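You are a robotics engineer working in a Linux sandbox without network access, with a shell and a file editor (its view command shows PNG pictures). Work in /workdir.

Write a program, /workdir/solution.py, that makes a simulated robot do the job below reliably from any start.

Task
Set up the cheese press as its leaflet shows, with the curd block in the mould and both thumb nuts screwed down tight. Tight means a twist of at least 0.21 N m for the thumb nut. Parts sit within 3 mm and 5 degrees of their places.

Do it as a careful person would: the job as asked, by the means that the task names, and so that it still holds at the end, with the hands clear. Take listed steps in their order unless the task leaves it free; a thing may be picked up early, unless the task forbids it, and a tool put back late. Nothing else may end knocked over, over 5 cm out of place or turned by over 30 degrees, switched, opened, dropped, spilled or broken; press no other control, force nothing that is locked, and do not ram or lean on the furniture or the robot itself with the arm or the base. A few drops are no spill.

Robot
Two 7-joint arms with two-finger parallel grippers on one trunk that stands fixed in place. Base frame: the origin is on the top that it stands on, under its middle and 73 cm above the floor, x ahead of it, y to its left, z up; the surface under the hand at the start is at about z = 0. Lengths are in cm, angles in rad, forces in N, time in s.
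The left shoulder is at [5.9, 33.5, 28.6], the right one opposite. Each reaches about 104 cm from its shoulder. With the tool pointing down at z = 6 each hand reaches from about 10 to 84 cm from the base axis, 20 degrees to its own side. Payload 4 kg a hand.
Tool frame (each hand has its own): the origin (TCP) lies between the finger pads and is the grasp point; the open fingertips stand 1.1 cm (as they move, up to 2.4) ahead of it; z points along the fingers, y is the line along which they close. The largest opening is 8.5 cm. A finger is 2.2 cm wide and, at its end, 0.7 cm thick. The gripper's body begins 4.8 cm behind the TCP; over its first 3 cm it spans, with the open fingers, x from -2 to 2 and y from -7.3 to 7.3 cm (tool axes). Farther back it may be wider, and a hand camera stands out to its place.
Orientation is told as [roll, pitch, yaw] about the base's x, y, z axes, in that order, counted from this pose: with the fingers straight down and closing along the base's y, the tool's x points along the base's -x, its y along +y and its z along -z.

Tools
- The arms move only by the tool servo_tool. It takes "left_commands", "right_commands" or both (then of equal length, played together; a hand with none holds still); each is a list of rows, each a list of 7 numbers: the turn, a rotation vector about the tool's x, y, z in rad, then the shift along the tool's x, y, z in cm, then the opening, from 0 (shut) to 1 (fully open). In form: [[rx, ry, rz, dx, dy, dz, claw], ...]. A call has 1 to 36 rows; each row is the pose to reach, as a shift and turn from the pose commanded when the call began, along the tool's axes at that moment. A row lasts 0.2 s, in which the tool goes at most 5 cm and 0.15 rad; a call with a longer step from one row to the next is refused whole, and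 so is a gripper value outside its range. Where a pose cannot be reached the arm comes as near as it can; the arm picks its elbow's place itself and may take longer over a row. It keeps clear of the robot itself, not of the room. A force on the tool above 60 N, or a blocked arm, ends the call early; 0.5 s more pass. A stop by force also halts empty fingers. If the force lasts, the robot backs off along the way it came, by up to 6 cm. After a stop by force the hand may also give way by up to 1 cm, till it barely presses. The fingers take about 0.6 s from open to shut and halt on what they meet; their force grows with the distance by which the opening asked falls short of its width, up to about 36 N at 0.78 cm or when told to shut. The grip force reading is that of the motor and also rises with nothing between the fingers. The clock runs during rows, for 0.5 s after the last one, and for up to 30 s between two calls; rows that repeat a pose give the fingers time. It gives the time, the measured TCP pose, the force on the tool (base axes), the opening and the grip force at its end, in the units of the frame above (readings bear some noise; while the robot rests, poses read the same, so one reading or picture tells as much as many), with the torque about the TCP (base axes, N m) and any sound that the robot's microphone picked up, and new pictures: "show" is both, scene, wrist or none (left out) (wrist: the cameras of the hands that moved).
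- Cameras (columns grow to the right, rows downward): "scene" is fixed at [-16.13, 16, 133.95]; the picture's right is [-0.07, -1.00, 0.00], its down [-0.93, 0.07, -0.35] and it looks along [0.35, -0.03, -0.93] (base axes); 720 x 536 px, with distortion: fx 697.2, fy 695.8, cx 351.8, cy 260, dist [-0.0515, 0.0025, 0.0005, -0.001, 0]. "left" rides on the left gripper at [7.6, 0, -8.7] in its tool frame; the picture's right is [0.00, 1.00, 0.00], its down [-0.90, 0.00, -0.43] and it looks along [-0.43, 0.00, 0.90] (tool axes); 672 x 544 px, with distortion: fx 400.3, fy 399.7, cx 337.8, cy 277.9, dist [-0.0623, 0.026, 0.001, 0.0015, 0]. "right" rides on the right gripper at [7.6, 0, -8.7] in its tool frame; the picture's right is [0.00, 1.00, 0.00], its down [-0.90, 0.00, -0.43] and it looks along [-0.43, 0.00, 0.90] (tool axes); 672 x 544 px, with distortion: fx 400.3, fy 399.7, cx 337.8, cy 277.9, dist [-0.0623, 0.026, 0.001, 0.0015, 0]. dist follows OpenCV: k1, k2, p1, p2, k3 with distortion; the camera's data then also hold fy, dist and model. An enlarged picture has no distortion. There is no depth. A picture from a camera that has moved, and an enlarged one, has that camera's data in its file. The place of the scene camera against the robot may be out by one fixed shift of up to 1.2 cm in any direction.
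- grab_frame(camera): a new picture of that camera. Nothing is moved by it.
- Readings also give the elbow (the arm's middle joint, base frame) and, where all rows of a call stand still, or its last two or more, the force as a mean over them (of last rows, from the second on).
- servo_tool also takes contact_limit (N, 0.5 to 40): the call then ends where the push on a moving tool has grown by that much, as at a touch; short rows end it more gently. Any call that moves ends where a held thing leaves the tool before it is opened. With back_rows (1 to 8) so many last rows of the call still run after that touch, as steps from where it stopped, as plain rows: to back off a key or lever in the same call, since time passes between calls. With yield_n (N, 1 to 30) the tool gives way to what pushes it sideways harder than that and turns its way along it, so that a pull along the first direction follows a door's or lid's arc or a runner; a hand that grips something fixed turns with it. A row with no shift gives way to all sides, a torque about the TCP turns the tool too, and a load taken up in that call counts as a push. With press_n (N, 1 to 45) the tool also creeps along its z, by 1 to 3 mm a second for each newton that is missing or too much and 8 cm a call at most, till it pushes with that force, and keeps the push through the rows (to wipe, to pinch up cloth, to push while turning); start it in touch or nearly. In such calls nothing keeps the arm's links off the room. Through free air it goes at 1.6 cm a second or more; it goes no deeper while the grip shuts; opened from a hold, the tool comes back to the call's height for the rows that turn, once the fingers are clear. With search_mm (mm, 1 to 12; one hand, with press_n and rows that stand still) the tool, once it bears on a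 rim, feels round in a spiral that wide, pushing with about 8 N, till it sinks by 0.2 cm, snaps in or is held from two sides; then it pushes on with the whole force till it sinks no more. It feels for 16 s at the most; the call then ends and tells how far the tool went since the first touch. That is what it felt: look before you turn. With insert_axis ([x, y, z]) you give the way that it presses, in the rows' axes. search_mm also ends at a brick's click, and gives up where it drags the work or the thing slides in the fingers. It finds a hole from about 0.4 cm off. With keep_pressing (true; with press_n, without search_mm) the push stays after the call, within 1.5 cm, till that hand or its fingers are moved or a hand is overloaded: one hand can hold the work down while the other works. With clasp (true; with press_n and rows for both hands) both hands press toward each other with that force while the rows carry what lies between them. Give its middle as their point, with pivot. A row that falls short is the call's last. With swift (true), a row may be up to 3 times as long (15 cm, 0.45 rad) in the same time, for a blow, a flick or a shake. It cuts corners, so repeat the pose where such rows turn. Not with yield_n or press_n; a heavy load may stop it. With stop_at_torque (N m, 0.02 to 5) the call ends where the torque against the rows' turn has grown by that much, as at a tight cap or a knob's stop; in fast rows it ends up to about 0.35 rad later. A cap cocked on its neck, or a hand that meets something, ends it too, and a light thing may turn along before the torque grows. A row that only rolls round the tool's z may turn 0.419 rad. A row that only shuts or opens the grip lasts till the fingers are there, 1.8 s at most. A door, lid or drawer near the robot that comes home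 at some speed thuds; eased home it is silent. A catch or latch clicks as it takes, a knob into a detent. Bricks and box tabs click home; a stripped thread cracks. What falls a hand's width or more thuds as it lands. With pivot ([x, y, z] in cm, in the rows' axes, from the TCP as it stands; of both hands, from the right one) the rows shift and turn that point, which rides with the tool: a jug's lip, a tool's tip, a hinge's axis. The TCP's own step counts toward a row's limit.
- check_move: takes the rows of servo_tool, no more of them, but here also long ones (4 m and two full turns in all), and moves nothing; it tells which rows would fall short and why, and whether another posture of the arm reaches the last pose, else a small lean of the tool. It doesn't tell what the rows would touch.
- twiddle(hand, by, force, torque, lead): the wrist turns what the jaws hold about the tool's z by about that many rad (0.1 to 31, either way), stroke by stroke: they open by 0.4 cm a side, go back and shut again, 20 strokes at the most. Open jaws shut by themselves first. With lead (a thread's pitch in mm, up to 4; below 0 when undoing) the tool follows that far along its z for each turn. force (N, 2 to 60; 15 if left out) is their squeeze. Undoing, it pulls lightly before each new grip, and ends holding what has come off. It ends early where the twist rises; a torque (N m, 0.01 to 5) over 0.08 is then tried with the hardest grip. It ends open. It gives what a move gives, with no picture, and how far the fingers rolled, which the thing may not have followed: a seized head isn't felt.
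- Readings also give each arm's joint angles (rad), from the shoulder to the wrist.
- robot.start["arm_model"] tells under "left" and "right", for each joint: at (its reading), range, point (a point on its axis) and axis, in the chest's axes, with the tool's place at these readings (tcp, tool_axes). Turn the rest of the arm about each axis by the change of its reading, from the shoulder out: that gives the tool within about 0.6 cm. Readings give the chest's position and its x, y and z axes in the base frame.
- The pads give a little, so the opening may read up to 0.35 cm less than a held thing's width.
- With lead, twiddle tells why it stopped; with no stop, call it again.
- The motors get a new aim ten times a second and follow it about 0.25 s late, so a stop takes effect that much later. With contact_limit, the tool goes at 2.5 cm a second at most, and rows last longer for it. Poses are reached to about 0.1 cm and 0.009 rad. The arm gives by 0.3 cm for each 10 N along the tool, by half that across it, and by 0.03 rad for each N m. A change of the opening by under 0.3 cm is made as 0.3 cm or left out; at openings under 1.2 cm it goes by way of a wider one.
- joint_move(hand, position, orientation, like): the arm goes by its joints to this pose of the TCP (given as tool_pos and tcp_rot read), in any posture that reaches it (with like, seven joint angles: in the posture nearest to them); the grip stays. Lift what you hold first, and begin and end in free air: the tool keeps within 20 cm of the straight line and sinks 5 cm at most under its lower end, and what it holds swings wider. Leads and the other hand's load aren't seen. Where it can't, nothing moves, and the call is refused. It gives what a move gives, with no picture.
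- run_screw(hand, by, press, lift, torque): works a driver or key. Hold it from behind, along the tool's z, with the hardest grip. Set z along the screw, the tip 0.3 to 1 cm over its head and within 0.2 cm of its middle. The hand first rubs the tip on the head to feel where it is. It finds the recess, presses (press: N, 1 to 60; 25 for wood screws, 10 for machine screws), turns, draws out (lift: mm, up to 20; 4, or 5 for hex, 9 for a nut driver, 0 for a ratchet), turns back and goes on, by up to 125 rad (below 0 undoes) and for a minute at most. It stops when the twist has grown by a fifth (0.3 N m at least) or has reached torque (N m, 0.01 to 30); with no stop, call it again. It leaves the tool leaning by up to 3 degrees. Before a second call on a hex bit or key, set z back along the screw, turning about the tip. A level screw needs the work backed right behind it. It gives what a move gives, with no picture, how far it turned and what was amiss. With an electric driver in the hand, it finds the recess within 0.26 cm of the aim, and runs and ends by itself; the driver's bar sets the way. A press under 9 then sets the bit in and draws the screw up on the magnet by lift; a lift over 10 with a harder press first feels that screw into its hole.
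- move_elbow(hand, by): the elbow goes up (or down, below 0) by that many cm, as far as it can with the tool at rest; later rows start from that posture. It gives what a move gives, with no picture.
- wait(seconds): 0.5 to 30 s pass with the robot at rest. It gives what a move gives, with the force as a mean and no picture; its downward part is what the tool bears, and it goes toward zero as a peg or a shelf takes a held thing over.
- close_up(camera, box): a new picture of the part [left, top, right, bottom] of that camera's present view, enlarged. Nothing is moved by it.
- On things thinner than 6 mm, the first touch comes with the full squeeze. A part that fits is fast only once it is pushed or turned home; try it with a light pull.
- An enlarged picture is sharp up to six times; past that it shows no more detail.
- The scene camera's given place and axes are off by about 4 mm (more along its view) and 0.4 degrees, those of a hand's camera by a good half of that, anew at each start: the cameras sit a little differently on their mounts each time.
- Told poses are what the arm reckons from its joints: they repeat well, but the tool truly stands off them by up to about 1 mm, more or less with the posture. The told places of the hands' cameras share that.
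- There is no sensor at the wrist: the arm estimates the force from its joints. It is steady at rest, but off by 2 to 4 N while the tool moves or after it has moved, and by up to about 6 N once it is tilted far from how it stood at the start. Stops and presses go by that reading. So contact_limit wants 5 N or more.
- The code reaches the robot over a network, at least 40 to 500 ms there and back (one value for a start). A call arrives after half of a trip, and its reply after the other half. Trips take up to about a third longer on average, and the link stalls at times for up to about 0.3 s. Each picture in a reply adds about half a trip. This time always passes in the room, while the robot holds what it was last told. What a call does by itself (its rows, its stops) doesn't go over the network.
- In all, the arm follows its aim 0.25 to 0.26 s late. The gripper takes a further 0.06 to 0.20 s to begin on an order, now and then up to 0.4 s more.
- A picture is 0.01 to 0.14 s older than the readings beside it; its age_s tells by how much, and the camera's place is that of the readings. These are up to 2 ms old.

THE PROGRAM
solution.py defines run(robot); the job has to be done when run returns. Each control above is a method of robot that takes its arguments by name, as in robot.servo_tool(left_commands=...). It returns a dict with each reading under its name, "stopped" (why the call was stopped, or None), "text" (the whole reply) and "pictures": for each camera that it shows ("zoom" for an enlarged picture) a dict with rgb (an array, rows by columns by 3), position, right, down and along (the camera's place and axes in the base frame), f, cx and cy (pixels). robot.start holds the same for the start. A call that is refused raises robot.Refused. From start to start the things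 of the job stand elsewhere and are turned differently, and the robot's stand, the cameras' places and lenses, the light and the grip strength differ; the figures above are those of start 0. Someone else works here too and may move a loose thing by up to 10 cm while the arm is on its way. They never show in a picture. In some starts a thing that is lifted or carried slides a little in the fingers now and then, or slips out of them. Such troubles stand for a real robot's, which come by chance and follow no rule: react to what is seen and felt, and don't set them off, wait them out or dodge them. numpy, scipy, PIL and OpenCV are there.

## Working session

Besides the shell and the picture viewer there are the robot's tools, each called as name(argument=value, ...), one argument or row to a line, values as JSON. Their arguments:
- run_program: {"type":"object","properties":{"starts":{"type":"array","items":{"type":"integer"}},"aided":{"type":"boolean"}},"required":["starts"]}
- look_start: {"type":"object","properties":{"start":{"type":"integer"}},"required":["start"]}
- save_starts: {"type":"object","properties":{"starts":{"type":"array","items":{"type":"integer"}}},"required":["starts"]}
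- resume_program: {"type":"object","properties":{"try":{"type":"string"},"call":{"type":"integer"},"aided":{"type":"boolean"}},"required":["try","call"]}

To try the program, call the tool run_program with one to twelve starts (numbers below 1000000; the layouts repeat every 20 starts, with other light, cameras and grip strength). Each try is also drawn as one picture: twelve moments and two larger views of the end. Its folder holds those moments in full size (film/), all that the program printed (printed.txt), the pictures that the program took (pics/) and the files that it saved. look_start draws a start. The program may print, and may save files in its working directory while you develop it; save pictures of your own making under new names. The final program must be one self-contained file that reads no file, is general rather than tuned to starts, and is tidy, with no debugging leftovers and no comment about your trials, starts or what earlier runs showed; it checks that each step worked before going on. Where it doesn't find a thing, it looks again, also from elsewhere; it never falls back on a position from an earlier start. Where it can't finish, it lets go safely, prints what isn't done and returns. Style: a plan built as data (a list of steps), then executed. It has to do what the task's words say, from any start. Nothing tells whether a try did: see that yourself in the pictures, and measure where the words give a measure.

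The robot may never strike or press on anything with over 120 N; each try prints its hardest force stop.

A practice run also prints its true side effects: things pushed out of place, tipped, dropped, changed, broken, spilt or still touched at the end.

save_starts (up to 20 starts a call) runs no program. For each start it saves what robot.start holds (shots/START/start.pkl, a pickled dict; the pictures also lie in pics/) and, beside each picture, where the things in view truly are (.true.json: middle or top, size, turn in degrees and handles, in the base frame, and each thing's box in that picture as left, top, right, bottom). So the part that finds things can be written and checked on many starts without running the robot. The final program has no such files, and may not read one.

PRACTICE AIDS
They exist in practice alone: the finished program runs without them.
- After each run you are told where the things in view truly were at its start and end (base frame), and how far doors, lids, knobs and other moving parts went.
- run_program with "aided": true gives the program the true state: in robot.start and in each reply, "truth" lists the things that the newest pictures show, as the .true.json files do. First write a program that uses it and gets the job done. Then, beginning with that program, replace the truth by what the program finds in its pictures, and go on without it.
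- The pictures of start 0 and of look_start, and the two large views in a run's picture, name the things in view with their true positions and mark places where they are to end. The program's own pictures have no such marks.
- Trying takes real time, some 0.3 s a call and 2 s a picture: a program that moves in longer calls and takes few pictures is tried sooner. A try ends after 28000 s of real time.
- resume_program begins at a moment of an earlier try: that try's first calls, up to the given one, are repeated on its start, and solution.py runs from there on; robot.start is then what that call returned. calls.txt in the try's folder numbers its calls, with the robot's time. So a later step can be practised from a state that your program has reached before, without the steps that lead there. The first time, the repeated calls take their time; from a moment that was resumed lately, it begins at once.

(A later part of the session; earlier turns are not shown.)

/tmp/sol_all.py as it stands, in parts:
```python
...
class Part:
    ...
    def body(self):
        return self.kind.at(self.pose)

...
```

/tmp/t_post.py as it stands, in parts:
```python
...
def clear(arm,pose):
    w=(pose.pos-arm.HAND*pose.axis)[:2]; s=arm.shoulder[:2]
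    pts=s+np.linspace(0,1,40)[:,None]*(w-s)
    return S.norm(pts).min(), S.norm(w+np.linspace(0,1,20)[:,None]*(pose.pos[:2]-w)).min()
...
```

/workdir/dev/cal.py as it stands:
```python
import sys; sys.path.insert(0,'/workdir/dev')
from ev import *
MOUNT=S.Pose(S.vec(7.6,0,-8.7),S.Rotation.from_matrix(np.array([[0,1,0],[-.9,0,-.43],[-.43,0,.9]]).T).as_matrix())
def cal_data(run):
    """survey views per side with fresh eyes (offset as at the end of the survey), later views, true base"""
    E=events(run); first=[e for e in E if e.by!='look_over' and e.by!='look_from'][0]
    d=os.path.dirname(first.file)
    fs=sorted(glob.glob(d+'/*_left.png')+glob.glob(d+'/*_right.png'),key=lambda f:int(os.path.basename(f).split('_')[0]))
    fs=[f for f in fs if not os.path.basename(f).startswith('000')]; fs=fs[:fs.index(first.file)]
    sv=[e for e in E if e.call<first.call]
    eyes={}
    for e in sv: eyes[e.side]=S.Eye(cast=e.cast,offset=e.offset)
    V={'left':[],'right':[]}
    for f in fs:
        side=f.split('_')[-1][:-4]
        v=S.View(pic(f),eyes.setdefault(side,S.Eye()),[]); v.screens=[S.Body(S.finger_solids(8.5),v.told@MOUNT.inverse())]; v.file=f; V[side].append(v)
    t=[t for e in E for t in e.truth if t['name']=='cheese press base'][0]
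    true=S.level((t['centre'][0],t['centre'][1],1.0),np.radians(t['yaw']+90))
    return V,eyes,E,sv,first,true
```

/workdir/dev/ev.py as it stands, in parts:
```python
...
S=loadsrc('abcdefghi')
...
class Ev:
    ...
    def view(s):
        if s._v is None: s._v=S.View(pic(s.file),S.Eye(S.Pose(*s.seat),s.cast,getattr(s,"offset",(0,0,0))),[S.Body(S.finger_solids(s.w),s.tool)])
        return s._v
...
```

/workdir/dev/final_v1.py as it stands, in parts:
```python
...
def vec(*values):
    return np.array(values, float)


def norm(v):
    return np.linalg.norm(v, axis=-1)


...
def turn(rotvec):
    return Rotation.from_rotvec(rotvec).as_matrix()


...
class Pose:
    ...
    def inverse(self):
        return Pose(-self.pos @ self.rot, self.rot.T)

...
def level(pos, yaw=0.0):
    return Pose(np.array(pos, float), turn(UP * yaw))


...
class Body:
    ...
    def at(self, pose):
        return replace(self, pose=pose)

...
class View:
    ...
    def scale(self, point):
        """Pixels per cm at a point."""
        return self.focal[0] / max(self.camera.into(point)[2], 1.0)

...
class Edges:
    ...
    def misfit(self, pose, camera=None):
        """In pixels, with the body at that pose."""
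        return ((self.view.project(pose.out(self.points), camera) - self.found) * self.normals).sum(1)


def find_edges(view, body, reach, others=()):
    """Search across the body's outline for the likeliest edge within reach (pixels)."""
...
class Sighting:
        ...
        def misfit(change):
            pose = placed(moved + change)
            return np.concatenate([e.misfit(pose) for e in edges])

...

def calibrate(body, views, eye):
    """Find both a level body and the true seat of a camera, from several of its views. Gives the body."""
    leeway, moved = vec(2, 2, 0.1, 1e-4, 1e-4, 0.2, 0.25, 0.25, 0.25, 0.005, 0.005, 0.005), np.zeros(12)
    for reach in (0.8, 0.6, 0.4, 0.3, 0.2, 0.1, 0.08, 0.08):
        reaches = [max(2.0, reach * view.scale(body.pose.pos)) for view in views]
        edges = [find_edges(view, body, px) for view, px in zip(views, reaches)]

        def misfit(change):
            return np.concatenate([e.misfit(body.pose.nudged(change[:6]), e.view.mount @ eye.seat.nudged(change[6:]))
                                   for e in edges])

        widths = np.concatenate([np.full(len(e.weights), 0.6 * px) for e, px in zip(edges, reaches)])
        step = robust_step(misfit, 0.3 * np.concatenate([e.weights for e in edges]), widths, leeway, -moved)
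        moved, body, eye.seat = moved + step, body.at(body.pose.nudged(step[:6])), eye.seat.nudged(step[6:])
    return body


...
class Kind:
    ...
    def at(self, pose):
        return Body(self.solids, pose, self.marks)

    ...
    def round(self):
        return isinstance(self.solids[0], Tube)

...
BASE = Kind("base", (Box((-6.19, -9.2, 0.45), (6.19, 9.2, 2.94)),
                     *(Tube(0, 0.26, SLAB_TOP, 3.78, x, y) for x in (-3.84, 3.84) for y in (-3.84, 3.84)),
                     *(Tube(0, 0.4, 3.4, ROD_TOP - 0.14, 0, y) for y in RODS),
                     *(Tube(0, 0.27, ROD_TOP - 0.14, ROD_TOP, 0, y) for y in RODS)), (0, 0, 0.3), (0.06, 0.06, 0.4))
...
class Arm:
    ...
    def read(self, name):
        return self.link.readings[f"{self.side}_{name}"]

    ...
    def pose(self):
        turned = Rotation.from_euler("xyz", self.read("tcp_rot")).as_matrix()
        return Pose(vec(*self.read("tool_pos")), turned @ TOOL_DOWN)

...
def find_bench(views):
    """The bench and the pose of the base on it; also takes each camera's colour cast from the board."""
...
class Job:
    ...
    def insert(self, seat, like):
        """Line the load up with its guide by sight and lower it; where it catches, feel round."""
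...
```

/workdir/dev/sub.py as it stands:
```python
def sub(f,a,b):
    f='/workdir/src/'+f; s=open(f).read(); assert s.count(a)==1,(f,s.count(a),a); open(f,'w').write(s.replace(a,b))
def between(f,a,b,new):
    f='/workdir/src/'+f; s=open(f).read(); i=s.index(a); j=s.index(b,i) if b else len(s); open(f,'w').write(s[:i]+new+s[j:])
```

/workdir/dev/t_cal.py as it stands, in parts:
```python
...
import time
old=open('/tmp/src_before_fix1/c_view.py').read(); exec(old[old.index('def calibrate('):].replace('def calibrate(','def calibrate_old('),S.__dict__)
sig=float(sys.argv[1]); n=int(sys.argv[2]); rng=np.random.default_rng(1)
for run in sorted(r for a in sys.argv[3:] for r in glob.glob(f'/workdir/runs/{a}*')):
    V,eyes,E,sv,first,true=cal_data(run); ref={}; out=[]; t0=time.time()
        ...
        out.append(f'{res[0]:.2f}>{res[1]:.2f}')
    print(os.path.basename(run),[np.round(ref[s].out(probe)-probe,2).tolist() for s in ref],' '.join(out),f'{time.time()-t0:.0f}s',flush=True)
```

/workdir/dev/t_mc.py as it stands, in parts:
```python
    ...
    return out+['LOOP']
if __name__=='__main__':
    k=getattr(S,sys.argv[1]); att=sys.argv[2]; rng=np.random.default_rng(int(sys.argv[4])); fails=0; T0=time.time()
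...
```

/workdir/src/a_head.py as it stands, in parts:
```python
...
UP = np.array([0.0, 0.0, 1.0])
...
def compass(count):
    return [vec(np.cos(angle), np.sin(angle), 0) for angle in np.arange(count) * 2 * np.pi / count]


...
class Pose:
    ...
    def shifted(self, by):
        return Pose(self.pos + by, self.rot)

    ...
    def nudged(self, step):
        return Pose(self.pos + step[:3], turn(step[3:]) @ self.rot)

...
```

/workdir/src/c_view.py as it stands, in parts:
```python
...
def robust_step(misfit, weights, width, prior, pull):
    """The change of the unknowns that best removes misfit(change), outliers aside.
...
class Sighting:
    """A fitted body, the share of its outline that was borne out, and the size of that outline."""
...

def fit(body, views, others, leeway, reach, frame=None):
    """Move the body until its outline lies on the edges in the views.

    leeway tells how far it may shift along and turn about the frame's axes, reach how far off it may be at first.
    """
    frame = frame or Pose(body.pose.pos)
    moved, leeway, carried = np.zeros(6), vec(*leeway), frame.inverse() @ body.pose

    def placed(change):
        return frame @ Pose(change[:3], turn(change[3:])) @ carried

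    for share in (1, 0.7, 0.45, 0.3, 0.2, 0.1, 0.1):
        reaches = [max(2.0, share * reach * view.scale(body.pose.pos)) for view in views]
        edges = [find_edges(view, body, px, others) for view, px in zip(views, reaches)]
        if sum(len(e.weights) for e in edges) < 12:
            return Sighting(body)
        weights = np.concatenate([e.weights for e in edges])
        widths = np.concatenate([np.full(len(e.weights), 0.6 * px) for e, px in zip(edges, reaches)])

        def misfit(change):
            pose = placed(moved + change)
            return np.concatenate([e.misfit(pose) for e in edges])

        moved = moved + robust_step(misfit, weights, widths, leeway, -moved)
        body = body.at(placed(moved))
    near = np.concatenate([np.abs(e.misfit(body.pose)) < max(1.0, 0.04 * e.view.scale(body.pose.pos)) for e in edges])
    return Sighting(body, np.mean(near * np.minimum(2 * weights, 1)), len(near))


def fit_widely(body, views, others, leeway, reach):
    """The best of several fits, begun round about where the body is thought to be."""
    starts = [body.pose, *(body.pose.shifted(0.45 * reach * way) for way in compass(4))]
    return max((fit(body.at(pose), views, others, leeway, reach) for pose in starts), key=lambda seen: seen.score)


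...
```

```bash
cd /workdir && ls runs | awk -F_ '{print $1}' | sort | uniq -c | tail -12; cat dev/common.py; cat > dev/t_cal2.py <<'EOF'
"""stress: extra camera-seat errors; variants of the calibration; lateral error at 20 cm and per-view scores"""
import sys; sys.path.insert(0,'/workdir/dev')
from cal import *
import time
old=open('/workdir/dev/final_v1.py').read(); old=old[old.index('def calibrate('):]; old=old[:old.index('\n\n\n')]
exec(old.replace('def calibrate(','def calibrate_old('),S.__dict__)
def scores(b,V):
    out=[]
    for v in V:
        e=S.find_edges(v,b,max(2.0,0.08*v.scale(b.pose.pos)))
        near=np.abs(e.misfit(b.pose))<max(1.0,0.04*v.scale(b.pose.pos))
        out.append(np.mean(near*np.minimum(2*e.weights,1)) if len(near) else np.nan)
    return np.array(out)
if __name__=='__main__':
    sig=float(sys.argv[1]); n=int(sys.argv[2]); rng=np.random.default_rng(1)
    for run in sorted(r for a in sys.argv[3:] for r in glob.glob(f'/workdir/runs/{a}*')):
        V,eyes,E,sv,first,true=cal_data(run); ref={}; t0=time.time()
        for side in V:
            b=S.calibrate_old(S.BASE.at(true),V[side],eyes[side]); ref[side]=eyes[side].seat
            print(os.path.basename(run),side,'ref',np.round(ref[side].pos,2),np.round(scores(b,V[side]),2),flush=True)
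            for v in V[side]: v.told0=v.told
        probe=S.vec(0,0,20)
        for k in range(n+1):
            for side in V:
                err=ref[side] if k==0 else S.Pose(rng.normal(0,sig,3),S.turn(rng.normal(0,sig/60,3)))
                for v in V[side]: v.told=v.told0@ref[side]@err.inverse()
                eyes[side].err=err; eyes[side].seat=S.level((0,0,0))
            found=S.find_bench(V['left'][:2]+V['right'][:2])
            if not found: print('NOBASE'); continue
            for f in (S.calibrate_old,S.calibrate):
                b=S.BASE.at(S.level((*found[1].pos[:2],1),found[1].yaw)); e=[]
                for side in ('right','left'):
                    eyes[side].seat=S.level((0,0,0)); b=f(b,V[side],eyes[side]); sc=scores(b,V[side]); b=b.at(S.level((*b.pose.pos[:2],1),b.pose.yaw))
                    d=eyes[side].seat.out(probe)-eyes[side].err.out(probe)
                    e.append(f'{side[0]} in {np.round(eyes[side].err.pos,1)} lat {S.norm(d[:2]):.2f} dep {d[2]:+.2f} base {S.norm((b.pose.pos-true.pos)[:2]):.2f} min {np.nanmin(sc):.2f} mean {np.nanmean(sc):.2f}')
                print('  ',k,f.__name__[-3:],' | '.join(e),flush=True)
        print(f'{time.time()-t0:.0f}s')
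EOF
(OMP_NUM_THREADS=1 timeout 500 python dev/t_cal2.py 0.3 4 048 > /tmp/c1.txt 2>&1 &) ; OMP_NUM_THREADS=1 timeout 200 python dev/t_cal2.py 0.3 4 $(ls runs | grep '^043' | head -2) > /tmp/c2.txt 2>&1; cat /tmp/c1.txt /tmp/c2.txt
```

```text
      1 037
      6 038
     10 039
      6 040
      1 041
     10 042
     12 043
     12 044
      1 045
      1 046
     12 047
      2 048
import sys,json,glob,os,pickle,numpy as np,cv2
from PIL import Image
def loadsrc(names=None):
    g={}
    import types
    m=types.ModuleType('sol'); sys.modules['sol']=m
    src=''.join(open(f).read() for f in sorted(glob.glob('/workdir/src/*.py')) if names is None or os.path.basename(f)[0] in names)
    open('/tmp/sol_all.py','w').write(src)
    exec(compile(src,'/tmp/sol_all.py','exec'),m.__dict__); return m
def pic(path):
    path=path.replace('.png','')
    d=json.load(open(path+'.json')); d['rgb']=np.array(Image.open(path+'.png').convert('RGB')); return d
def overlay(view,bodies,others=(),k=1,col=(255,0,0),img=None,sp=None):
    im=cv2.resize(np.clip(view.image,0,255).astype(np.uint8),None,fx=k,fy=k,interpolation=cv2.INTER_CUBIC) if img is None else img
    for b in bodies:
        p,t=b.outline(view.camera.pos,sp or 6/view.scale(b.pose.pos)/k)
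        if not len(p): continue
        p=p[view.sees(p,others)]
        for u in view.project(p): cv2.circle(im,(int(round(((u[0]+.5)*k-.5)*16)),int(round(((u[1]+.5)*k-.5)*16))),14,col,-1,cv2.LINE_AA,4)
    return im
def sheet(ims,out,cols,w,rot=False):
    ims=[cv2.resize(i,(w,int(w*i.shape[0]/i.shape[1])),interpolation=cv2.INTER_AREA) for i in ims]
    h=max(i.shape[0] for i in ims); M=np.zeros((h*((len(ims)+cols-1)//cols),w*cols,3),np.uint8)
    for k,i in enumerate(ims):
        if rot: i=i[::-1,::-1]
        M[k//cols*h:k//cols*h+i.shape[0],k%cols*w:k%cols*w+w]=i
    Image.fromarray(M).save(out)
048_start113 left ref [ 0.05 -0.14  0.03] [0.77 0.81 0.75 0.81 0.82]
048_start113 right ref [-0.16 -0.04 -0.36] [0.82 0.8  0.82 0.84 0.75]
   0 old r in [-0.2 -0.  -0.4] lat 0.00 dep -0.00 base 0.09 min 0.75 mean 0.81 | l in [ 0.1 -0.1  0. ] lat 0.00 dep +0.00 base 0.11 min 0.75 mean 0.80
   0 ate r in [-0.2 -0.  -0.4] lat 0.00 dep -0.00 base 0.09 min 0.75 mean 0.81 | l in [ 0.1 -0.1  0. ] lat 0.00 dep +0.00 base 0.11 min 0.75 mean 0.80
   1 old r in [-0.2  0.2  0.1] lat 0.01 dep -0.05 base 0.09 min 0.76 mean 0.81 | l in [0.1 0.2 0.1] lat 0.01 dep +0.01 base 0.11 min 0.75 mean 0.79
   1 ate r in [-0.2  0.2  0.1] lat 0.01 dep -0.05 base 0.09 min 0.76 mean 0.81 | l in [0.1 0.2 0.1] lat 0.15 dep +0.16 base 0.16 min 0.30 mean 0.56
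   2 old r in [-0.2 -0.1  0. ] lat 0.02 dep -0.04 base 0.09 min 0.75 mean 0.81 | l in [-0.2 -0.  -0.1] lat 0.03 dep +0.03 base 0.11 min 0.75 mean 0.80
   2 ate r in [-0.2 -0.1  0. ] lat 0.02 dep -0.04 base 0.09 min 0.75 mean 0.81 | l in [-0.2 -0.  -0.1] lat 0.03 dep +0.03 base 0.11 min 0.75 mean 0.80
   3 old r in [ 0.6 -0.3 -0.1] lat 0.89 dep +0.27 base 0.97 min 0.15 mean 0.36 | l in [-0.8 -0.6 -0.1] lat 0.98 dep +0.26 base 0.95 min 0.13 mean 0.52
   3 ate r in [ 0.6 -0.3 -0.1] lat 0.56 dep +0.01 base 0.06 min 0.11 mean 0.19 | l in [-0.8 -0.6 -0.1] lat 0.67 dep -0.11 base 0.11 min 0.15 mean 0.20
   4 old r in [-0.  -0.3 -0. ] lat 0.03 dep -0.06 base 0.08 min 0.77 mean 0.81 | l in [-0.2 -0.5  0.1] lat 0.03 dep -0.02 base 0.11 min 0.76 mean 0.79
   4 ate r in [-0.  -0.3 -0. ] lat 0.03 dep -0.06 base 0.08 min 0.77 mean 0.81 | l in [-0.2 -0.5  0.1] lat 0.04 dep -0.05 base 0.11 min 0.68 mean 0.76
56s
048_start119 left ref [-0.15 -0.15  0.06] [0.79 0.77 0.8  0.83 0.8 ]
048_start119 right ref [ 0.38  0.08 -0.17] [0.81 0.85 0.74 0.82 0.86]
   0 old r in [ 0.4  0.1 -0.2] lat 0.26 dep +0.00 base 0.30 min 0.34 mean 0.62 | l in [-0.2 -0.1  0.1] lat 0.00 dep -0.00 base 0.01 min 0.77 mean 0.80
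   0 ate r in [ 0.4  0.1 -0.2] lat 0.53 dep +0.10 base 0.07 min 0.30 mean 0.36 | l in [-0.2 -0.1  0.1] lat 0.00 dep +0.00 base 0.01 min 0.77 mean 0.80
   1 old r in [ 0.3 -0.3  0.3] lat 0.04 dep -0.09 base 0.03 min 0.70 mean 0.81 | l in [0.2 0.3 0.1] lat 0.03 dep +0.02 base 0.01 min 0.76 mean 0.80
   1 ate r in [ 0.3 -0.3  0.3] lat 0.04 dep -0.09 base 0.03 min 0.70 mean 0.81 | l in [0.2 0.3 0.1] lat 0.16 dep +0.17 base 0.17 min 0.31 mean 0.61
   2 old r in [ 0.1  0.2 -0.5] lat 0.04 dep +0.06 base 0.03 min 0.76 mean 0.81 | l in [ 0.   0.1 -0.3] lat 0.04 dep +0.06 base 0.01 min 0.76 mean 0.80
   2 ate r in [ 0.1  0.2 -0.5] lat 0.03 dep +0.06 base 0.03 min 0.76 mean 0.81 | l in [ 0.   0.1 -0.3] lat 0.04 dep +0.06 base 0.01 min 0.76 mean 0.80
   3 old r in [-0.  -0.1  0.2] lat 0.03 dep -0.07 base 0.03 min 0.72 mean 0.81 | l in [-0.2  0.2  0.1] lat 0.04 dep +0.02 base 0.01 min 0.77 mean 0.81
   3 ate r in [-0.  -0.1  0.2] lat 0.03 dep -0.07 base 0.03 min 0.72 mean 0.81 | l in [-0.2  0.2  0.1] lat 0.05 dep +0.02 base 0.01 min 0.78 mean 0.81
043_start76 left ref [-0.03 -0.05 -0.21] [0.86 0.85 0.81 0.86 0.83]
043_start76 right ref [0.02 0.02 0.22] [0.87 0.79 0.82 0.83 0.78]
   0 old r in [0.  0.  0.2] lat 0.00 dep +0.00 base 0.09 min 0.78 mean 0.82 | l in [-0.  -0.1 -0.2] lat 0.00 dep -0.00 base 0.04 min 0.81 mean 0.84
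   0 ate r in [0.  0.  0.2] lat 0.00 dep +0.00 base 0.09 min 0.78 mean 0.82 | l in [-0.  -0.1 -0.2] lat 0.00 dep +0.00 base 0.04 min 0.81 mean 0.84
   1 old r in [-0.2  0.2  0.1] lat 0.02 dep +0.03 base 0.08 min 0.75 mean 0.81 | l in [0.1 0.2 0.1] lat 0.01 dep -0.03 base 0.04 min 0.81 mean 0.84
   1 ate r in [-0.2  0.2  0.1] lat 0.02 dep +0.03 base 0.08 min 0.75 mean 0.81 | l in [0.1 0.2 0.1] lat 0.18 dep +0.09 base 0.08 min 0.23 mean 0.55
   2 old r in [-0.2 -0.1  0. ] lat 0.02 dep +0.03 base 0.09 min 0.74 mean 0.81 | l in [-0.2 -0.  -0.1] lat 0.01 dep -0.01 base 0.05 min 0.80 mean 0.84
   2 ate r in [-0.2 -0.1  0. ] lat 0.02 dep +0.03 base 0.09 min 0.74 mean 0.81 | l in [-0.2 -0.  -0.1] lat 0.01 dep -0.01 base 0.05 min 0.80 mean 0.84
   3 old r in [ 0.6 -0.3 -0.1] lat 0.84 dep +0.26 base 1.01 min 0.11 mean 0.41 | l in [-0.8 -0.6 -0.1] lat 1.04 dep +0.24 base 1.08 min 0.16 mean 0.56
   3 ate r in [ 0.6 -0.3 -0.1] lat 0.66 dep +0.18 base 0.24 min 0.15 mean 0.19 | l in [-0.8 -0.6 -0.1] lat 0.63 dep -0.11 base 0.01 min 0.14 mean 0.21
   4 old r in [-0.  -0.3 -0. ] lat 0.00 dep +0.02 base 0.09 min 0.77 mean 0.82 | l in [-0.2 -0.5  0.1] lat 0.04 dep -0.06 base 0.05 min 0.82 mean 0.84
   4 ate r in [-0.  -0.3 -0. ] lat 0.00 dep +0.02 base 0.09 min 0.77 mean 0.82 | l in [-0.2 -0.5  0.1] lat 0.03 dep -0.06 base 0.05 min 0.82 mean 0.84
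59s
043_start77 left ref [-0.   -0.06 -0.79] [0.82 0.87 0.8  0.85 0.84]
043_start77 right ref [0.15 0.14 0.31] [0.89 0.86 0.78 0.87 0.84]
   0 old r in [0.2 0.1 0.3] lat 0.00 dep -0.00 base 0.01 min 0.78 mean 0.85 | l in [-0.  -0.1 -0.8] lat 0.00 dep -0.00 base 0.02 min 0.80 mean 0.84
   0 ate r in [0.2 0.1 0.3] lat 0.00 dep +0.00 base 0.01 min 0.78 mean 0.85 | l in [-0.  -0.1 -0.8] lat 0.00 dep -0.00 base 0.02 min 0.80 mean 0.84
   1 old r in [ 0.3 -0.3  0.3] lat 0.35 dep +0.00 base 0.27 min 0.31 mean 0.60 | l in [0.2 0.3 0.1] lat 0.04 dep -0.11 base 0.02 min 0.80 mean 0.84
   1 ate r in [ 0.3 -0.3  0.3] lat 0.03 dep -0.03 base 0.01 min 0.77 mean 0.85 | l in [0.2 0.3 0.1] lat 0.10 dep -0.07 base 0.04 min 0.67 mean 0.76
   2 old r in [ 0.1  0.2 -0.5] lat 0.04 dep +0.10 base 0.03 min 0.80 mean 0.84 | l in [ 0.   0.1 -0.3] lat 0.03 dep -0.06 base 0.02 min 0.81 mean 0.84
   2 ate r in [ 0.1  0.2 -0.5] lat 0.04 dep +0.10 base 0.03 min 0.80 mean 0.84 | l in [ 0.   0.1 -0.3] lat 0.03 dep -0.06 base 0.02 min 0.80 mean 0.84
   3 old r in [-0.  -0.1  0.2] lat 0.02 dep -0.02 base 0.01 min 0.77 mean 0.84 | l in [-0.2  0.2  0.1] lat 0.03 dep -0.11 base 0.02 min 0.79 mean 0.84
   3 ate r in [-0.  -0.1  0.2] lat 0.02 dep -0.02 base 0.01 min 0.77 mean 0.84 | l in [-0.2  0.2  0.1] lat 0.03 dep -0.11 base 0.02 min 0.79 mean 0.84
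   4 old r in [ 0.3  0.1 -0. ] lat 0.37 dep +0.10 base 0.35 min 0.35 mean 0.48 | l in [ 0.3  0.2 -0.2] lat 0.02 dep -0.07 base 0.02 min 0.81 mean 0.84
   4 ate r in [ 0.3  0.1 -0. ] lat 0.01 dep +0.03 base 0.02 min 0.78 mean 0.84 | l in [ 0.3  0.2 -0.2] lat 0.02 dep -0.07 base 0.02 min 0.81 mean 0.84
54s
```

```bash
cd /workdir && cat dev/sub.py && python - <<'EOF'
import sys; sys.path.insert(0,'/workdir/dev')
from sub import *
between('c_view.py','def fit_widely(',None,'''def fit_with_camera(body, views, eye, shift):
    """Fit both a level body and the seat of a camera, beginning with the camera shifted. Gives sighting and seat."""
    leeway = vec(2, 2, 0.1, 1e-4, 1e-4, 0.2, 0.25, 0.25, 0.25, 0.005, 0.005, 0.005)
    moved, eye.seat = np.r_[np.zeros(6), shift, np.zeros(3)], Pose(shift)
    for reach in (0.8, 0.6, 0.4, 0.3, 0.2, 0.1, 0.08, 0.08):
        reaches = [max(2.0, reach * view.scale(body.pose.pos)) for view in views]
        edges = [find_edges(view, body, px) for view, px in zip(views, reaches)]

        def misfit(change):
            return np.concatenate([e.misfit(body.pose.nudged(change[:6]), e.view.mount @ eye.seat.nudged(change[6:]))
                                   for e in edges])

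        widths = np.concatenate([np.full(len(e.weights), 0.6 * px) for e, px in zip(edges, reaches)])
        step = robust_step(misfit, 0.3 * np.concatenate([e.weights for e in edges]), widths, leeway, -moved)
        moved, body, eye.seat = moved + step, body.at(body.pose.nudged(step[:6])), eye.seat.nudged(step[6:])
    return rate(body, edges), eye.seat


def calibrate(body, views, eye):
    """Find the true seat of a camera from several of its views of a level body. Gives the body's sighting."""
    shifts = [0 * UP, *(0.35 * way for way in compass(6)), *(0.7 * way for way in compass(6))]
    seen, eye.seat = max((fit_with_camera(body, views, eye, shift) for shift in shifts), key=lambda pair: pair[0].score)
    return seen
''')
sub('c_view.py','''    near = np.concatenate([np.abs(e.misfit(body.pose)) < max(1.0, 0.04 * e.view.scale(body.pose.pos)) for e in edges])
    return Sighting(body, np.mean(near * np.minimum(2 * weights, 1)), len(near))
''','''    return rate(body, edges)
''')
sub('c_view.py','''def fit(body, views, others, leeway, reach, frame=None):''','''def rate(body, edges):
    """How well the edges that were found bear a body out."""
    near = np.concatenate([np.abs(e.misfit(body.pose)) < max(1.0, 0.04 * e.view.scale(body.pose.pos)) for e in edges])
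    return Sighting(body, np.mean(near * np.minimum(2 * np.concatenate([e.weights for e in edges]), 1)), len(near))


def fit(body, views, others, leeway, reach, frame=None):''')
EOF
cat > dev/t_cal3.py <<'EOF'
"""stress: extra camera-seat errors; lateral error at 20 cm and per-view scores of the present calibration"""
import sys; sys.path.insert(0,'/workdir/dev')
from t_cal2 import *
sig=float(sys.argv[1]); n=int(sys.argv[2]); rng=np.random.default_rng(int(sys.argv[3]))
log=[]; _f=S.fit_with_camera
def f(*a):
    r=_f(*a); log.append(r[0].score); return r
S.fit_with_camera=f
for run in sorted(r for a in sys.argv[4:] for r in glob.glob(f'/workdir/runs/{a}*')):
    V,eyes,E,sv,first,true=cal_data(run); ref={}; t0=time.time()
    for side in V:
        b=S.calibrate_old(S.BASE.at(true),V[side],eyes[side]); ref[side]=eyes[side].seat
        for v in V[side]: v.told0=v.told
    probe=S.vec(0,0,20)
    for k in range(n+1):
        for side in V:
            err=ref[side] if k==0 else S.Pose(rng.normal(0,sig,3),S.turn(rng.normal(0,sig/60,3)))
            for v in V[side]: v.told=v.told0@ref[side]@err.inverse()
            eyes[side].err=err; eyes[side].seat=S.level((0,0,0))
        found=S.find_bench(V['left'][:2]+V['right'][:2])
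        if not found: print('NOBASE'); continue
        b=S.BASE.at(S.level((*found[1].pos[:2],1),found[1].yaw)); e=[]
        for side in ('right','left'):
            log.clear(); seen=S.calibrate(b,V[side],eyes[side]); b=seen.body; sc=scores(b,V[side]); b=b.at(S.level((*b.pose.pos[:2],1),b.pose.yaw))
            d=eyes[side].seat.out(probe)-eyes[side].err.out(probe)
            e.append(f'{side[0]} in {S.norm(eyes[side].err.out(probe)[:2]):.1f} lat {S.norm(d[:2]):.2f} dep {d[2]:+.2f} sc {seen.score:.2f} min {np.nanmin(sc):.2f} '+''.join('+' if s>seen.score-0.03 else '.' for s in log))
        print(os.path.basename(run),k,' | '.join(e),flush=True)
    print(f'{time.time()-t0:.0f}s')
EOF
(OMP_NUM_THREADS=1 timeout 550 python dev/t_cal3.py 0.3 4 1 048 042 > /tmp/c1.txt 2>&1 &) ; OMP_NUM_THREADS=1 timeout 550 python dev/t_cal3.py 0.3 4 2 043 > /tmp/c2.txt 2>&1; cat /tmp/c1.txt /tmp/c2.txt
```

```text
def sub(f,a,b):
    f='/workdir/src/'+f; s=open(f).read(); assert s.count(a)==1,(f,s.count(a),a); open(f,'w').write(s.replace(a,b))
def between(f,a,b,new):
    f='/workdir/src/'+f; s=open(f).read(); i=s.index(a); j=s.index(b,i) if b else len(s); open(f,'w').write(s[:i]+new+s[j:])
042_start66 0 r in 0.2 lat 0.00 dep +0.00 sc 0.81 min 0.77 ++++++++++++. | l in 0.2 lat 0.00 dep -0.00 sc 0.82 min 0.75 +++++++++++.+
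042_start66 1 r in 0.2 lat 0.01 dep -0.02 sc 0.82 min 0.77 ..+.++...+... | l in 0.4 lat 0.01 dep +0.01 sc 0.82 min 0.76 ++++++++++...
042_start66 2 r in 0.1 lat 0.02 dep -0.01 sc 0.81 min 0.76 +++++++++++++ | l in 0.2 lat 0.02 dep +0.03 sc 0.82 min 0.76 +++++++.+++++
042_start66 3 r in 0.9 lat 0.71 dep +0.03 sc 0.53 min 0.17 ...........++ | l in 0.9 lat 0.02 dep -0.01 sc 0.82 min 0.76 ...........+.
042_start66 4 r in 0.3 lat 0.02 dep -0.02 sc 0.82 min 0.78 +...+++...... | l in 0.6 lat 0.02 dep -0.02 sc 0.82 min 0.74 +.+++++...+++
66s
042_start67 0 r in 0.1 lat 0.00 dep -0.00 sc 0.82 min 0.79 +++++++++++++ | l in 0.2 lat 0.00 dep -0.00 sc 0.76 min 0.68 +++++++++++..
042_start67 1 r in 0.3 lat 0.01 dep -0.02 sc 0.82 min 0.77 +++++++....++ | l in 0.4 lat 0.02 dep +0.04 sc 0.77 min 0.69 ++++++++++...
042_start67 2 r in 0.3 lat 0.07 dep +0.12 sc 0.82 min 0.79 ...+.+....... | l in 0.2 lat 0.03 dep +0.08 sc 0.76 min 0.68 +++++++++++.+
042_start67 3 r in 0.2 lat 0.01 dep -0.00 sc 0.82 min 0.77 +..++++...++. | l in 0.3 lat 0.03 dep +0.04 sc 0.76 min 0.70 +++++++.+++++
042_start67 4 r in 0.4 lat 0.03 dep +0.05 sc 0.82 min 0.79 +++..++++.... | l in 0.4 lat 0.04 dep +0.08 sc 0.77 min 0.68 ++++++++++.++
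79s
042_start68 0 r in 0.2 lat 0.00 dep +0.00 sc 0.85 min 0.79 ++++++++++.++ | l in 0.0 lat 0.00 dep -0.00 sc 0.83 min 0.80 +++++++++++++
042_start68 1 r in 0.2 lat 0.03 dep -0.08 sc 0.85 min 0.79 +++++++.+++++ | l in 0.1 lat 0.04 dep +0.08 sc 0.83 min 0.80 +++++++.+++++
042_start68 2 r in 0.1 lat 0.01 dep -0.01 sc 0.85 min 0.79 +++++++.+++++ | l in 0.5 lat 0.02 dep +0.05 sc 0.83 min 0.81 ++++.++++..++
042_start68 3 r in 0.5 lat 0.01 dep +0.01 sc 0.85 min 0.78 ..++......+.. | l in 0.9 lat 0.04 dep +0.09 sc 0.83 min 0.79 .+....++....+
042_start68 4 r in 0.5 lat 0.01 dep -0.01 sc 0.85 min 0.79 ...........+. | l in 0.2 lat 0.01 dep +0.02 sc 0.83 min 0.80 +++++++.+++++
63s
042_start69 0 r in 0.2 lat 0.00 dep +0.00 sc 0.84 min 0.82 ++++++++++++. | l in 0.2 lat 0.00 dep +0.00 sc 0.82 min 0.81 +++++++++++++
042_start69 1 r in 0.2 lat 0.00 dep +0.03 sc 0.83 min 0.82 ++++.++++.... | l in 0.2 lat 0.04 dep -0.03 sc 0.83 min 0.79 ++++++++++.++
042_start69 2 r in 0.0 lat 0.02 dep -0.01 sc 0.83 min 0.81 +++++++++++++ | l in 0.3 lat 0.02 dep +0.06 sc 0.81 min 0.79 +++++++.+++++
042_start69 3 r in 0.6 lat 0.03 dep +0.04 sc 0.83 min 0.80 ++++++..+++.. | l in 0.2 lat 0.03 dep -0.03 sc 0.82 min 0.81 +++++++.+++++
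042_start69 4 r in 0.3 lat 0.02 dep +0.06 sc 0.84 min 0.81 +++++++..+... | l in 0.3 lat 0.03 dep +0.01 sc 0.82 min 0.80 ++++++++...++
53s
042_start70 0 r in 0.1 lat 0.00 dep +0.00 sc 0.83 min 0.80 +++++++++..++ | l in 0.2 lat 0.00 dep +0.00 sc 0.83 min 0.80 ++++++++++.++
042_start70 1 r in 0.5 lat 0.06 dep -0.16 sc 0.83 min 0.77 +....++.....+ | l in 0.8 lat 0.07 dep -0.09 sc 0.82 min 0.80 ++++.+++....+
042_start70 2 r in 0.2 lat 0.05 dep -0.09 sc 0.82 min 0.79 +++++++.+.... | l in 0.4 lat 0.03 dep +0.03 sc 0.83 min 0.79 +++++++...+++
042_start70 3 r in 0.2 lat 0.03 dep -0.06 sc 0.83 min 0.79 +++++++.++++. | l in 0.2 lat 0.01 dep -0.02 sc 0.83 min 0.80 +++++++.+++++
042_start70 4 r in 0.1 lat 0.02 dep -0.03 sc 0.83 min 0.79 +++++++++++++ | l in 0.5 lat 0.03 dep -0.06 sc 0.83 min 0.80 +++++++..+++.
50s
042_start71 0 r in 0.1 lat 0.00 dep -0.00 sc 0.83 min 0.81 ++++++++++.+. | l in 0.2 lat 0.00 dep -0.00 sc 0.82 min 0.78 ++++++++++..+
042_start71 1 r in 0.5 lat 0.02 dep -0.05 sc 0.82 min 0.82 ....+.....+.. | l in 0.2 lat 0.02 dep -0.02 sc 0.82 min 0.78 ++++++++++..+
042_start71 2 r in 0.1 lat 0.03 dep -0.05 sc 0.82 min 0.81 +++++++.+++++ | l in 0.2 lat 0.03 dep -0.05 sc 0.82 min 0.79 +++++++++++++
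042_start71 3 r in 0.3 lat 0.06 dep +0.04 sc 0.81 min 0.78 +..++++...+++ | l in 0.4 lat 0.02 dep -0.03 sc 0.82 min 0.78 ++++++++.+.++
042_start71 4 r in 0.1 lat 0.01 dep -0.03 sc 0.82 min 0.81 ++++.++.++... | l in 0.4 lat 0.04 dep +0.08 sc 0.81 min 0.78 ++++.++++...+
56s
042_start72 0 r in 0.2 lat 0.00 dep -0.00 sc 0.84 min 0.79 ++++++++....+ | l in 0.3 lat 0.00 dep +0.00 sc 0.80 min 0.76 +++++++++++++
042_start72 1 r in 0.2 lat 0.06 dep +0.14 sc 0.83 min 0.78 +++..+++...++ | l in 0.4 lat 0.02 dep -0.05 sc 0.81 min 0.78 +++++++.+++++
042_start72 2 r in 0.4 lat 0.04 dep +0.08 sc 0.83 min 0.78 ++++++++....+ | l in 0.2 lat 0.03 dep -0.06 sc 0.81 min 0.78 +++++++.+++++
042_start72 3 r in 0.8 lat 0.05 dep +0.12 sc 0.83 min 0.78 ...+.....++.. | l in 0.4 lat 0.04 dep -0.08 sc 0.81 min 0.77 +++++++.++++.
042_start72 4 r in 0.4 lat 0.02 dep +0.08 sc 0.84 min 0.79 +++....++...+ | l in 0.3 lat 0.04 dep -0.05 sc 0.80 min 0.77 +++++++++++++
60s
042_start73 0 r in 0.3 lat 0.00 dep +0.00 sc 0.82 min 0.75 +++++++..+++. | l in 0.2 lat 0.00 dep -0.00 sc 0.79 min 0.74 ++++++++++.++
042_start73 1 r in 0.4 lat 0.02 dep -0.04 sc 0.82 min 0.75 ..........++. | l in 0.5 lat 0.06 dep +0.11 sc 0.78 min 0.73 +++++++++++++
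042_start73 2 r in 0.3 lat 0.04 dep -0.06 sc 0.82 min 0.76 .....+....... | l in 0.4 lat 0.01 dep -0.01 sc 0.79 min 0.73 +++++++++++..
042_start73 3 r in 0.6 lat 0.03 dep -0.05 sc 0.82 min 0.76 ............+ | l in 0.4 lat 0.02 dep +0.03 sc 0.79 min 0.72 ++++++++++.++
042_start73 4 r in 0.2 lat 0.01 dep -0.02 sc 0.82 min 0.58 ...........+. | l in 0.5 lat 0.03 dep +0.05 sc 0.79 min 0.73 +++++++.+++..
54s
042_start74 0 r in 0.1 lat 0.00 dep +0.00 sc 0.78 min 0.74 +++++++++++++ | l in 0.1 lat 0.00 dep -0.00 sc 0.83 min 0.81 +++++++.+++++
042_start74 1 r in 0.3 lat 0.03 dep +0.03 sc 0.77 min 0.73 +++++.++++... | l in 0.3 lat 0.02 dep -0.00 sc 0.84 min 0.81 +++++++..++++
042_start74 2 r in 0.5 lat 0.07 dep +0.12 sc 0.77 min 0.73 ++++++++++..+ | l in 0.1 lat 0.03 dep +0.04 sc 0.84 min 0.80 +++++++.+++++
042_start74 3 r in 0.5 lat 0.01 dep -0.01 sc 0.78 min 0.74 .++++..+++... | l in 0.4 lat 0.04 dep +0.08 sc 0.83 min 0.81 ++.+++++...++
042_start74 4 r in 0.5 lat 0.00 dep -0.01 sc 0.77 min 0.73 ++++..+++...+ | l in 0.0 lat 0.02 dep +0.00 sc 0.84 min 0.81 +++++++++++++
043_start76 0 r in 0.1 lat 0.00 dep +0.00 sc 0.81 min 0.78 ++++++++++++. | l in 0.0 lat 0.00 dep -0.00 sc 0.84 min 0.81 +++++++++++++
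043_start76 1 r in 0.3 lat 0.02 dep +0.03 sc 0.81 min 0.75 ..+.......... | l in 0.3 lat 0.04 dep -0.03 sc 0.83 min 0.81 ++++.++++...+
043_start76 2 r in 0.3 lat 0.01 dep -0.01 sc 0.81 min 0.78 +++++++++.+++ | l in 0.2 lat 0.03 dep -0.06 sc 0.84 min 0.81 +++++++++++++
043_start76 3 r in 0.3 lat 0.01 dep -0.01 sc 0.82 min 0.79 .+....+.....+ | l in 0.6 lat 0.05 dep -0.10 sc 0.84 min 0.82 +..+++...++..
043_start76 4 r in 0.5 lat 0.02 dep +0.04 sc 0.81 min 0.75 ...........+. | l in 0.3 lat 0.03 dep +0.04 sc 0.82 min 0.81 +++++++++++++
68s
043_start77 0 r in 0.3 lat 0.00 dep -0.00 sc 0.84 min 0.78 +++++++++.... | l in 0.1 lat 0.00 dep -0.00 sc 0.84 min 0.80 ++++++++++.++
043_start77 1 r in 0.3 lat 0.13 dep -0.16 sc 0.64 min 0.34 ....+.....+.. | l in 0.7 lat 0.05 dep -0.14 sc 0.83 min 0.79 +.++++...++..
043_start77 2 r in 0.8 lat 0.03 dep -0.03 sc 0.84 min 0.81 +..+.++....++ | l in 0.3 lat 0.04 dep -0.10 sc 0.84 min 0.81 ++++++++++.++
043_start77 3 r in 0.3 lat 0.01 dep +0.05 sc 0.84 min 0.79 ++++++++....+ | l in 0.4 lat 0.04 dep -0.10 sc 0.83 min 0.80 +++++++.++++.
043_start77 4 r in 0.4 lat 0.02 dep +0.01 sc 0.83 min 0.78 +++++++++..++ | l in 0.1 lat 0.03 dep -0.08 sc 0.84 min 0.80 +++++++++++++
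61s
043_start78 0 r in 0.2 lat 0.00 dep +0.00 sc 0.85 min 0.80 +++++++++.... | l in 0.4 lat 0.00 dep +0.00 sc 0.80 min 0.72 ++++++++++.++
043_start78 1 r in 0.2 lat 0.03 dep +0.01 sc 0.84 min 0.79 +++++++++..++ | l in 0.3 lat 0.05 dep -0.04 sc 0.79 min 0.73 +++++++.++++.
043_start78 2 r in 0.4 lat 0.03 dep +0.05 sc 0.84 min 0.80 .+.....+....+ | l in 0.6 lat 0.10 dep -0.12 sc 0.78 min 0.70 ++++.++++...+
043_start78 3 r in 0.2 lat 0.02 dep +0.06 sc 0.85 min 0.81 +++++++++++++ | l in 0.2 lat 0.04 dep -0.05 sc 0.80 min 0.71 +++++++.+++++
043_start78 4 r in 0.3 lat 0.29 dep +0.15 sc 0.60 min 0.42 .++....+....+ | l in 0.6 lat 0.07 dep -0.10 sc 0.80 min 0.71 .++...+++...+
69s
043_start79 0 r in 0.1 lat 0.00 dep +0.00 sc 0.83 min 0.77 +++++++++++++ | l in 0.1 lat 0.00 dep +0.00 sc 0.82 min 0.77 +++++++.+++++
043_start79 1 r in 0.5 lat 0.02 dep +0.05 sc 0.83 min 0.77 +.++++...++.. | l in 0.5 lat 0.06 dep +0.06 sc 0.81 min 0.75 +++++++..+++.
043_start79 2 r in 0.6 lat 0.04 dep -0.06 sc 0.83 min 0.77 ...........++ | l in 0.2 lat 0.02 dep +0.00 sc 0.82 min 0.77 +++++++.+++++
043_start79 3 r in 0.2 lat 0.05 dep +0.10 sc 0.83 min 0.77 ++++++++++.++ | l in 0.2 lat 0.03 dep +0.06 sc 0.82 min 0.78 ++++++++++.++
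043_start79 4 r in 0.3 lat 0.02 dep -0.02 sc 0.83 min 0.77 ++++...++.... | l in 0.4 lat 0.01 dep +0.03 sc 0.81 min 0.76 ++++++++...++
63s
043_start80 0 r in 0.3 lat 0.00 dep -0.00 sc 0.82 min 0.77 +++++++++..++ | l in 0.3 lat 0.00 dep -0.00 sc 0.83 min 0.81 +++++++++++++
043_start80 1 r in 0.7 lat 0.02 dep -0.06 sc 0.82 min 0.78 .......+..... | l in 0.4 lat 0.01 dep -0.03 sc 0.82 min 0.77 ++++++++..+++
043_start80 2 r in 0.1 lat 0.03 dep +0.01 sc 0.83 min 0.79 +++++++++++++ | l in 0.5 lat 0.02 dep +0.10 sc 0.82 min 0.81 ++++++++++..+
043_start80 3 r in 0.7 lat 0.02 dep -0.07 sc 0.82 min 0.79 ...........+. | l in 0.5 lat 0.04 dep -0.03 sc 0.82 min 0.81 +++++..+++...
NOBASE
61s
043_start81 0 r in 0.3 lat 0.00 dep -0.00 sc 0.82 min 0.79 +++++++++.+++ | l in 0.2 lat 0.00 dep +0.00 sc 0.83 min 0.80 ++++++++++.++
043_start81 1 r in 0.7 lat 0.01 dep +0.03 sc 0.81 min 0.78 +....+....++. | l in 0.4 lat 0.02 dep -0.00 sc 0.83 min 0.79 +++++++.+++++
043_start81 2 r in 0.2 lat 0.01 dep +0.03 sc 0.81 min 0.78 +++++++++.+++ | l in 0.2 lat 0.02 dep +0.02 sc 0.83 min 0.79 +++++++++++++
043_start81 3 r in 0.3 lat 0.02 dep +0.03 sc 0.81 min 0.78 ++..+++....++ | l in 0.3 lat 0.02 dep +0.00 sc 0.83 min 0.80 +.+++++..+++.
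043_start81 4 r in 0.8 lat 0.02 dep +0.02 sc 0.81 min 0.79 .+...++....++ | l in 0.3 lat 0.02 dep -0.07 sc 0.83 min 0.78 +++++++++++++
58s
043_start82 0 r in 0.2 lat 0.00 dep -0.00 sc 0.85 min 0.81 +++++++.+++++ | l in 0.2 lat 0.00 dep +0.00 sc 0.85 min 0.82 +++++++++++++
043_start82 1 r in 0.3 lat 0.03 dep +0.11 sc 0.84 min 0.81 +++++....+... | l in 0.3 lat 0.02 dep -0.03 sc 0.85 min 0.82 +++++++..++++
043_start82 2 r in 0.2 lat 0.51 dep +0.33 sc 0.63 min 0.30 .++...+.+...+ | l in 0.7 lat 0.02 dep -0.04 sc 0.85 min 0.82 ..+..........
043_start82 3 r in 0.7 lat 0.08 dep +0.17 sc 0.85 min 0.80 ........++... | l in 0.3 lat 0.02 dep -0.00 sc 0.85 min 0.83 +++++++.+++.+
043_start82 4 r in 0.6 lat 0.01 dep +0.05 sc 0.85 min 0.81 .....++....++ | l in 0.3 lat 0.06 dep -0.10 sc 0.86 min 0.84 ++++++++++.++
55s
043_start83 0 r in 0.1 lat 0.00 dep +0.00 sc 0.83 min 0.77 +++++++++++++ | l in 0.3 lat 0.00 dep +0.00 sc 0.82 min 0.81 ++++++++++.+.
043_start83 1 r in 0.5 lat 0.05 dep -0.07 sc 0.82 min 0.77 +++++++..++++ | l in 0.1 lat 0.02 dep +0.01 sc 0.83 min 0.80 +++++++++++++
043_start83 2 r in 0.6 lat 0.02 dep -0.02 sc 0.82 min 0.74 ........+.... | l in 0.7 lat 0.05 dep +0.09 sc 0.82 min 0.80 +++...+++...+
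043_start83 3 r in 0.6 lat 0.03 dep +0.10 sc 0.82 min 0.76 ++++++..+++.. | l in 0.1 lat 0.01 dep +0.03 sc 0.82 min 0.80 +++++++++++++
043_start83 4 r in 0.3 lat 0.02 dep -0.01 sc 0.82 min 0.76 ++++.+++....+ | l in 0.6 lat 0.00 dep +0.01 sc 0.82 min 0.81 ++++++++...++
60s
043_start84 0 r in 0.2 lat 0.00 dep -0.00 sc 0.82 min 0.77 ++++++++++..+ | l in 0.4 lat 0.00 dep -0.00 sc 0.80 min 0.70 +++++++++..++
043_start84 1 r in 0.3 lat 0.02 dep -0.07 sc 0.82 min 0.79 ++++++++++.++ | l in 0.3 lat 0.03 dep -0.13 sc 0.80 min 0.69 +++++++.+++++
043_start84 2 r in 0.3 lat 0.02 dep -0.04 sc 0.82 min 0.76 +++++++...+++ | l in 0.6 lat 0.05 dep -0.13 sc 0.80 min 0.71 +..++++...++.
043_start84 3 r in 0.2 lat 0.02 dep +0.03 sc 0.82 min 0.76 ++++.++++..++ | l in 0.1 lat 0.05 dep +0.08 sc 0.78 min 0.67 ++++++++++.++
043_start84 4 r in 0.2 lat 0.05 dep +0.04 sc 0.83 min 0.80 ....+++....++ | l in 0.1 lat 0.02 dep -0.01 sc 0.80 min 0.71 +++++++.+++++
```

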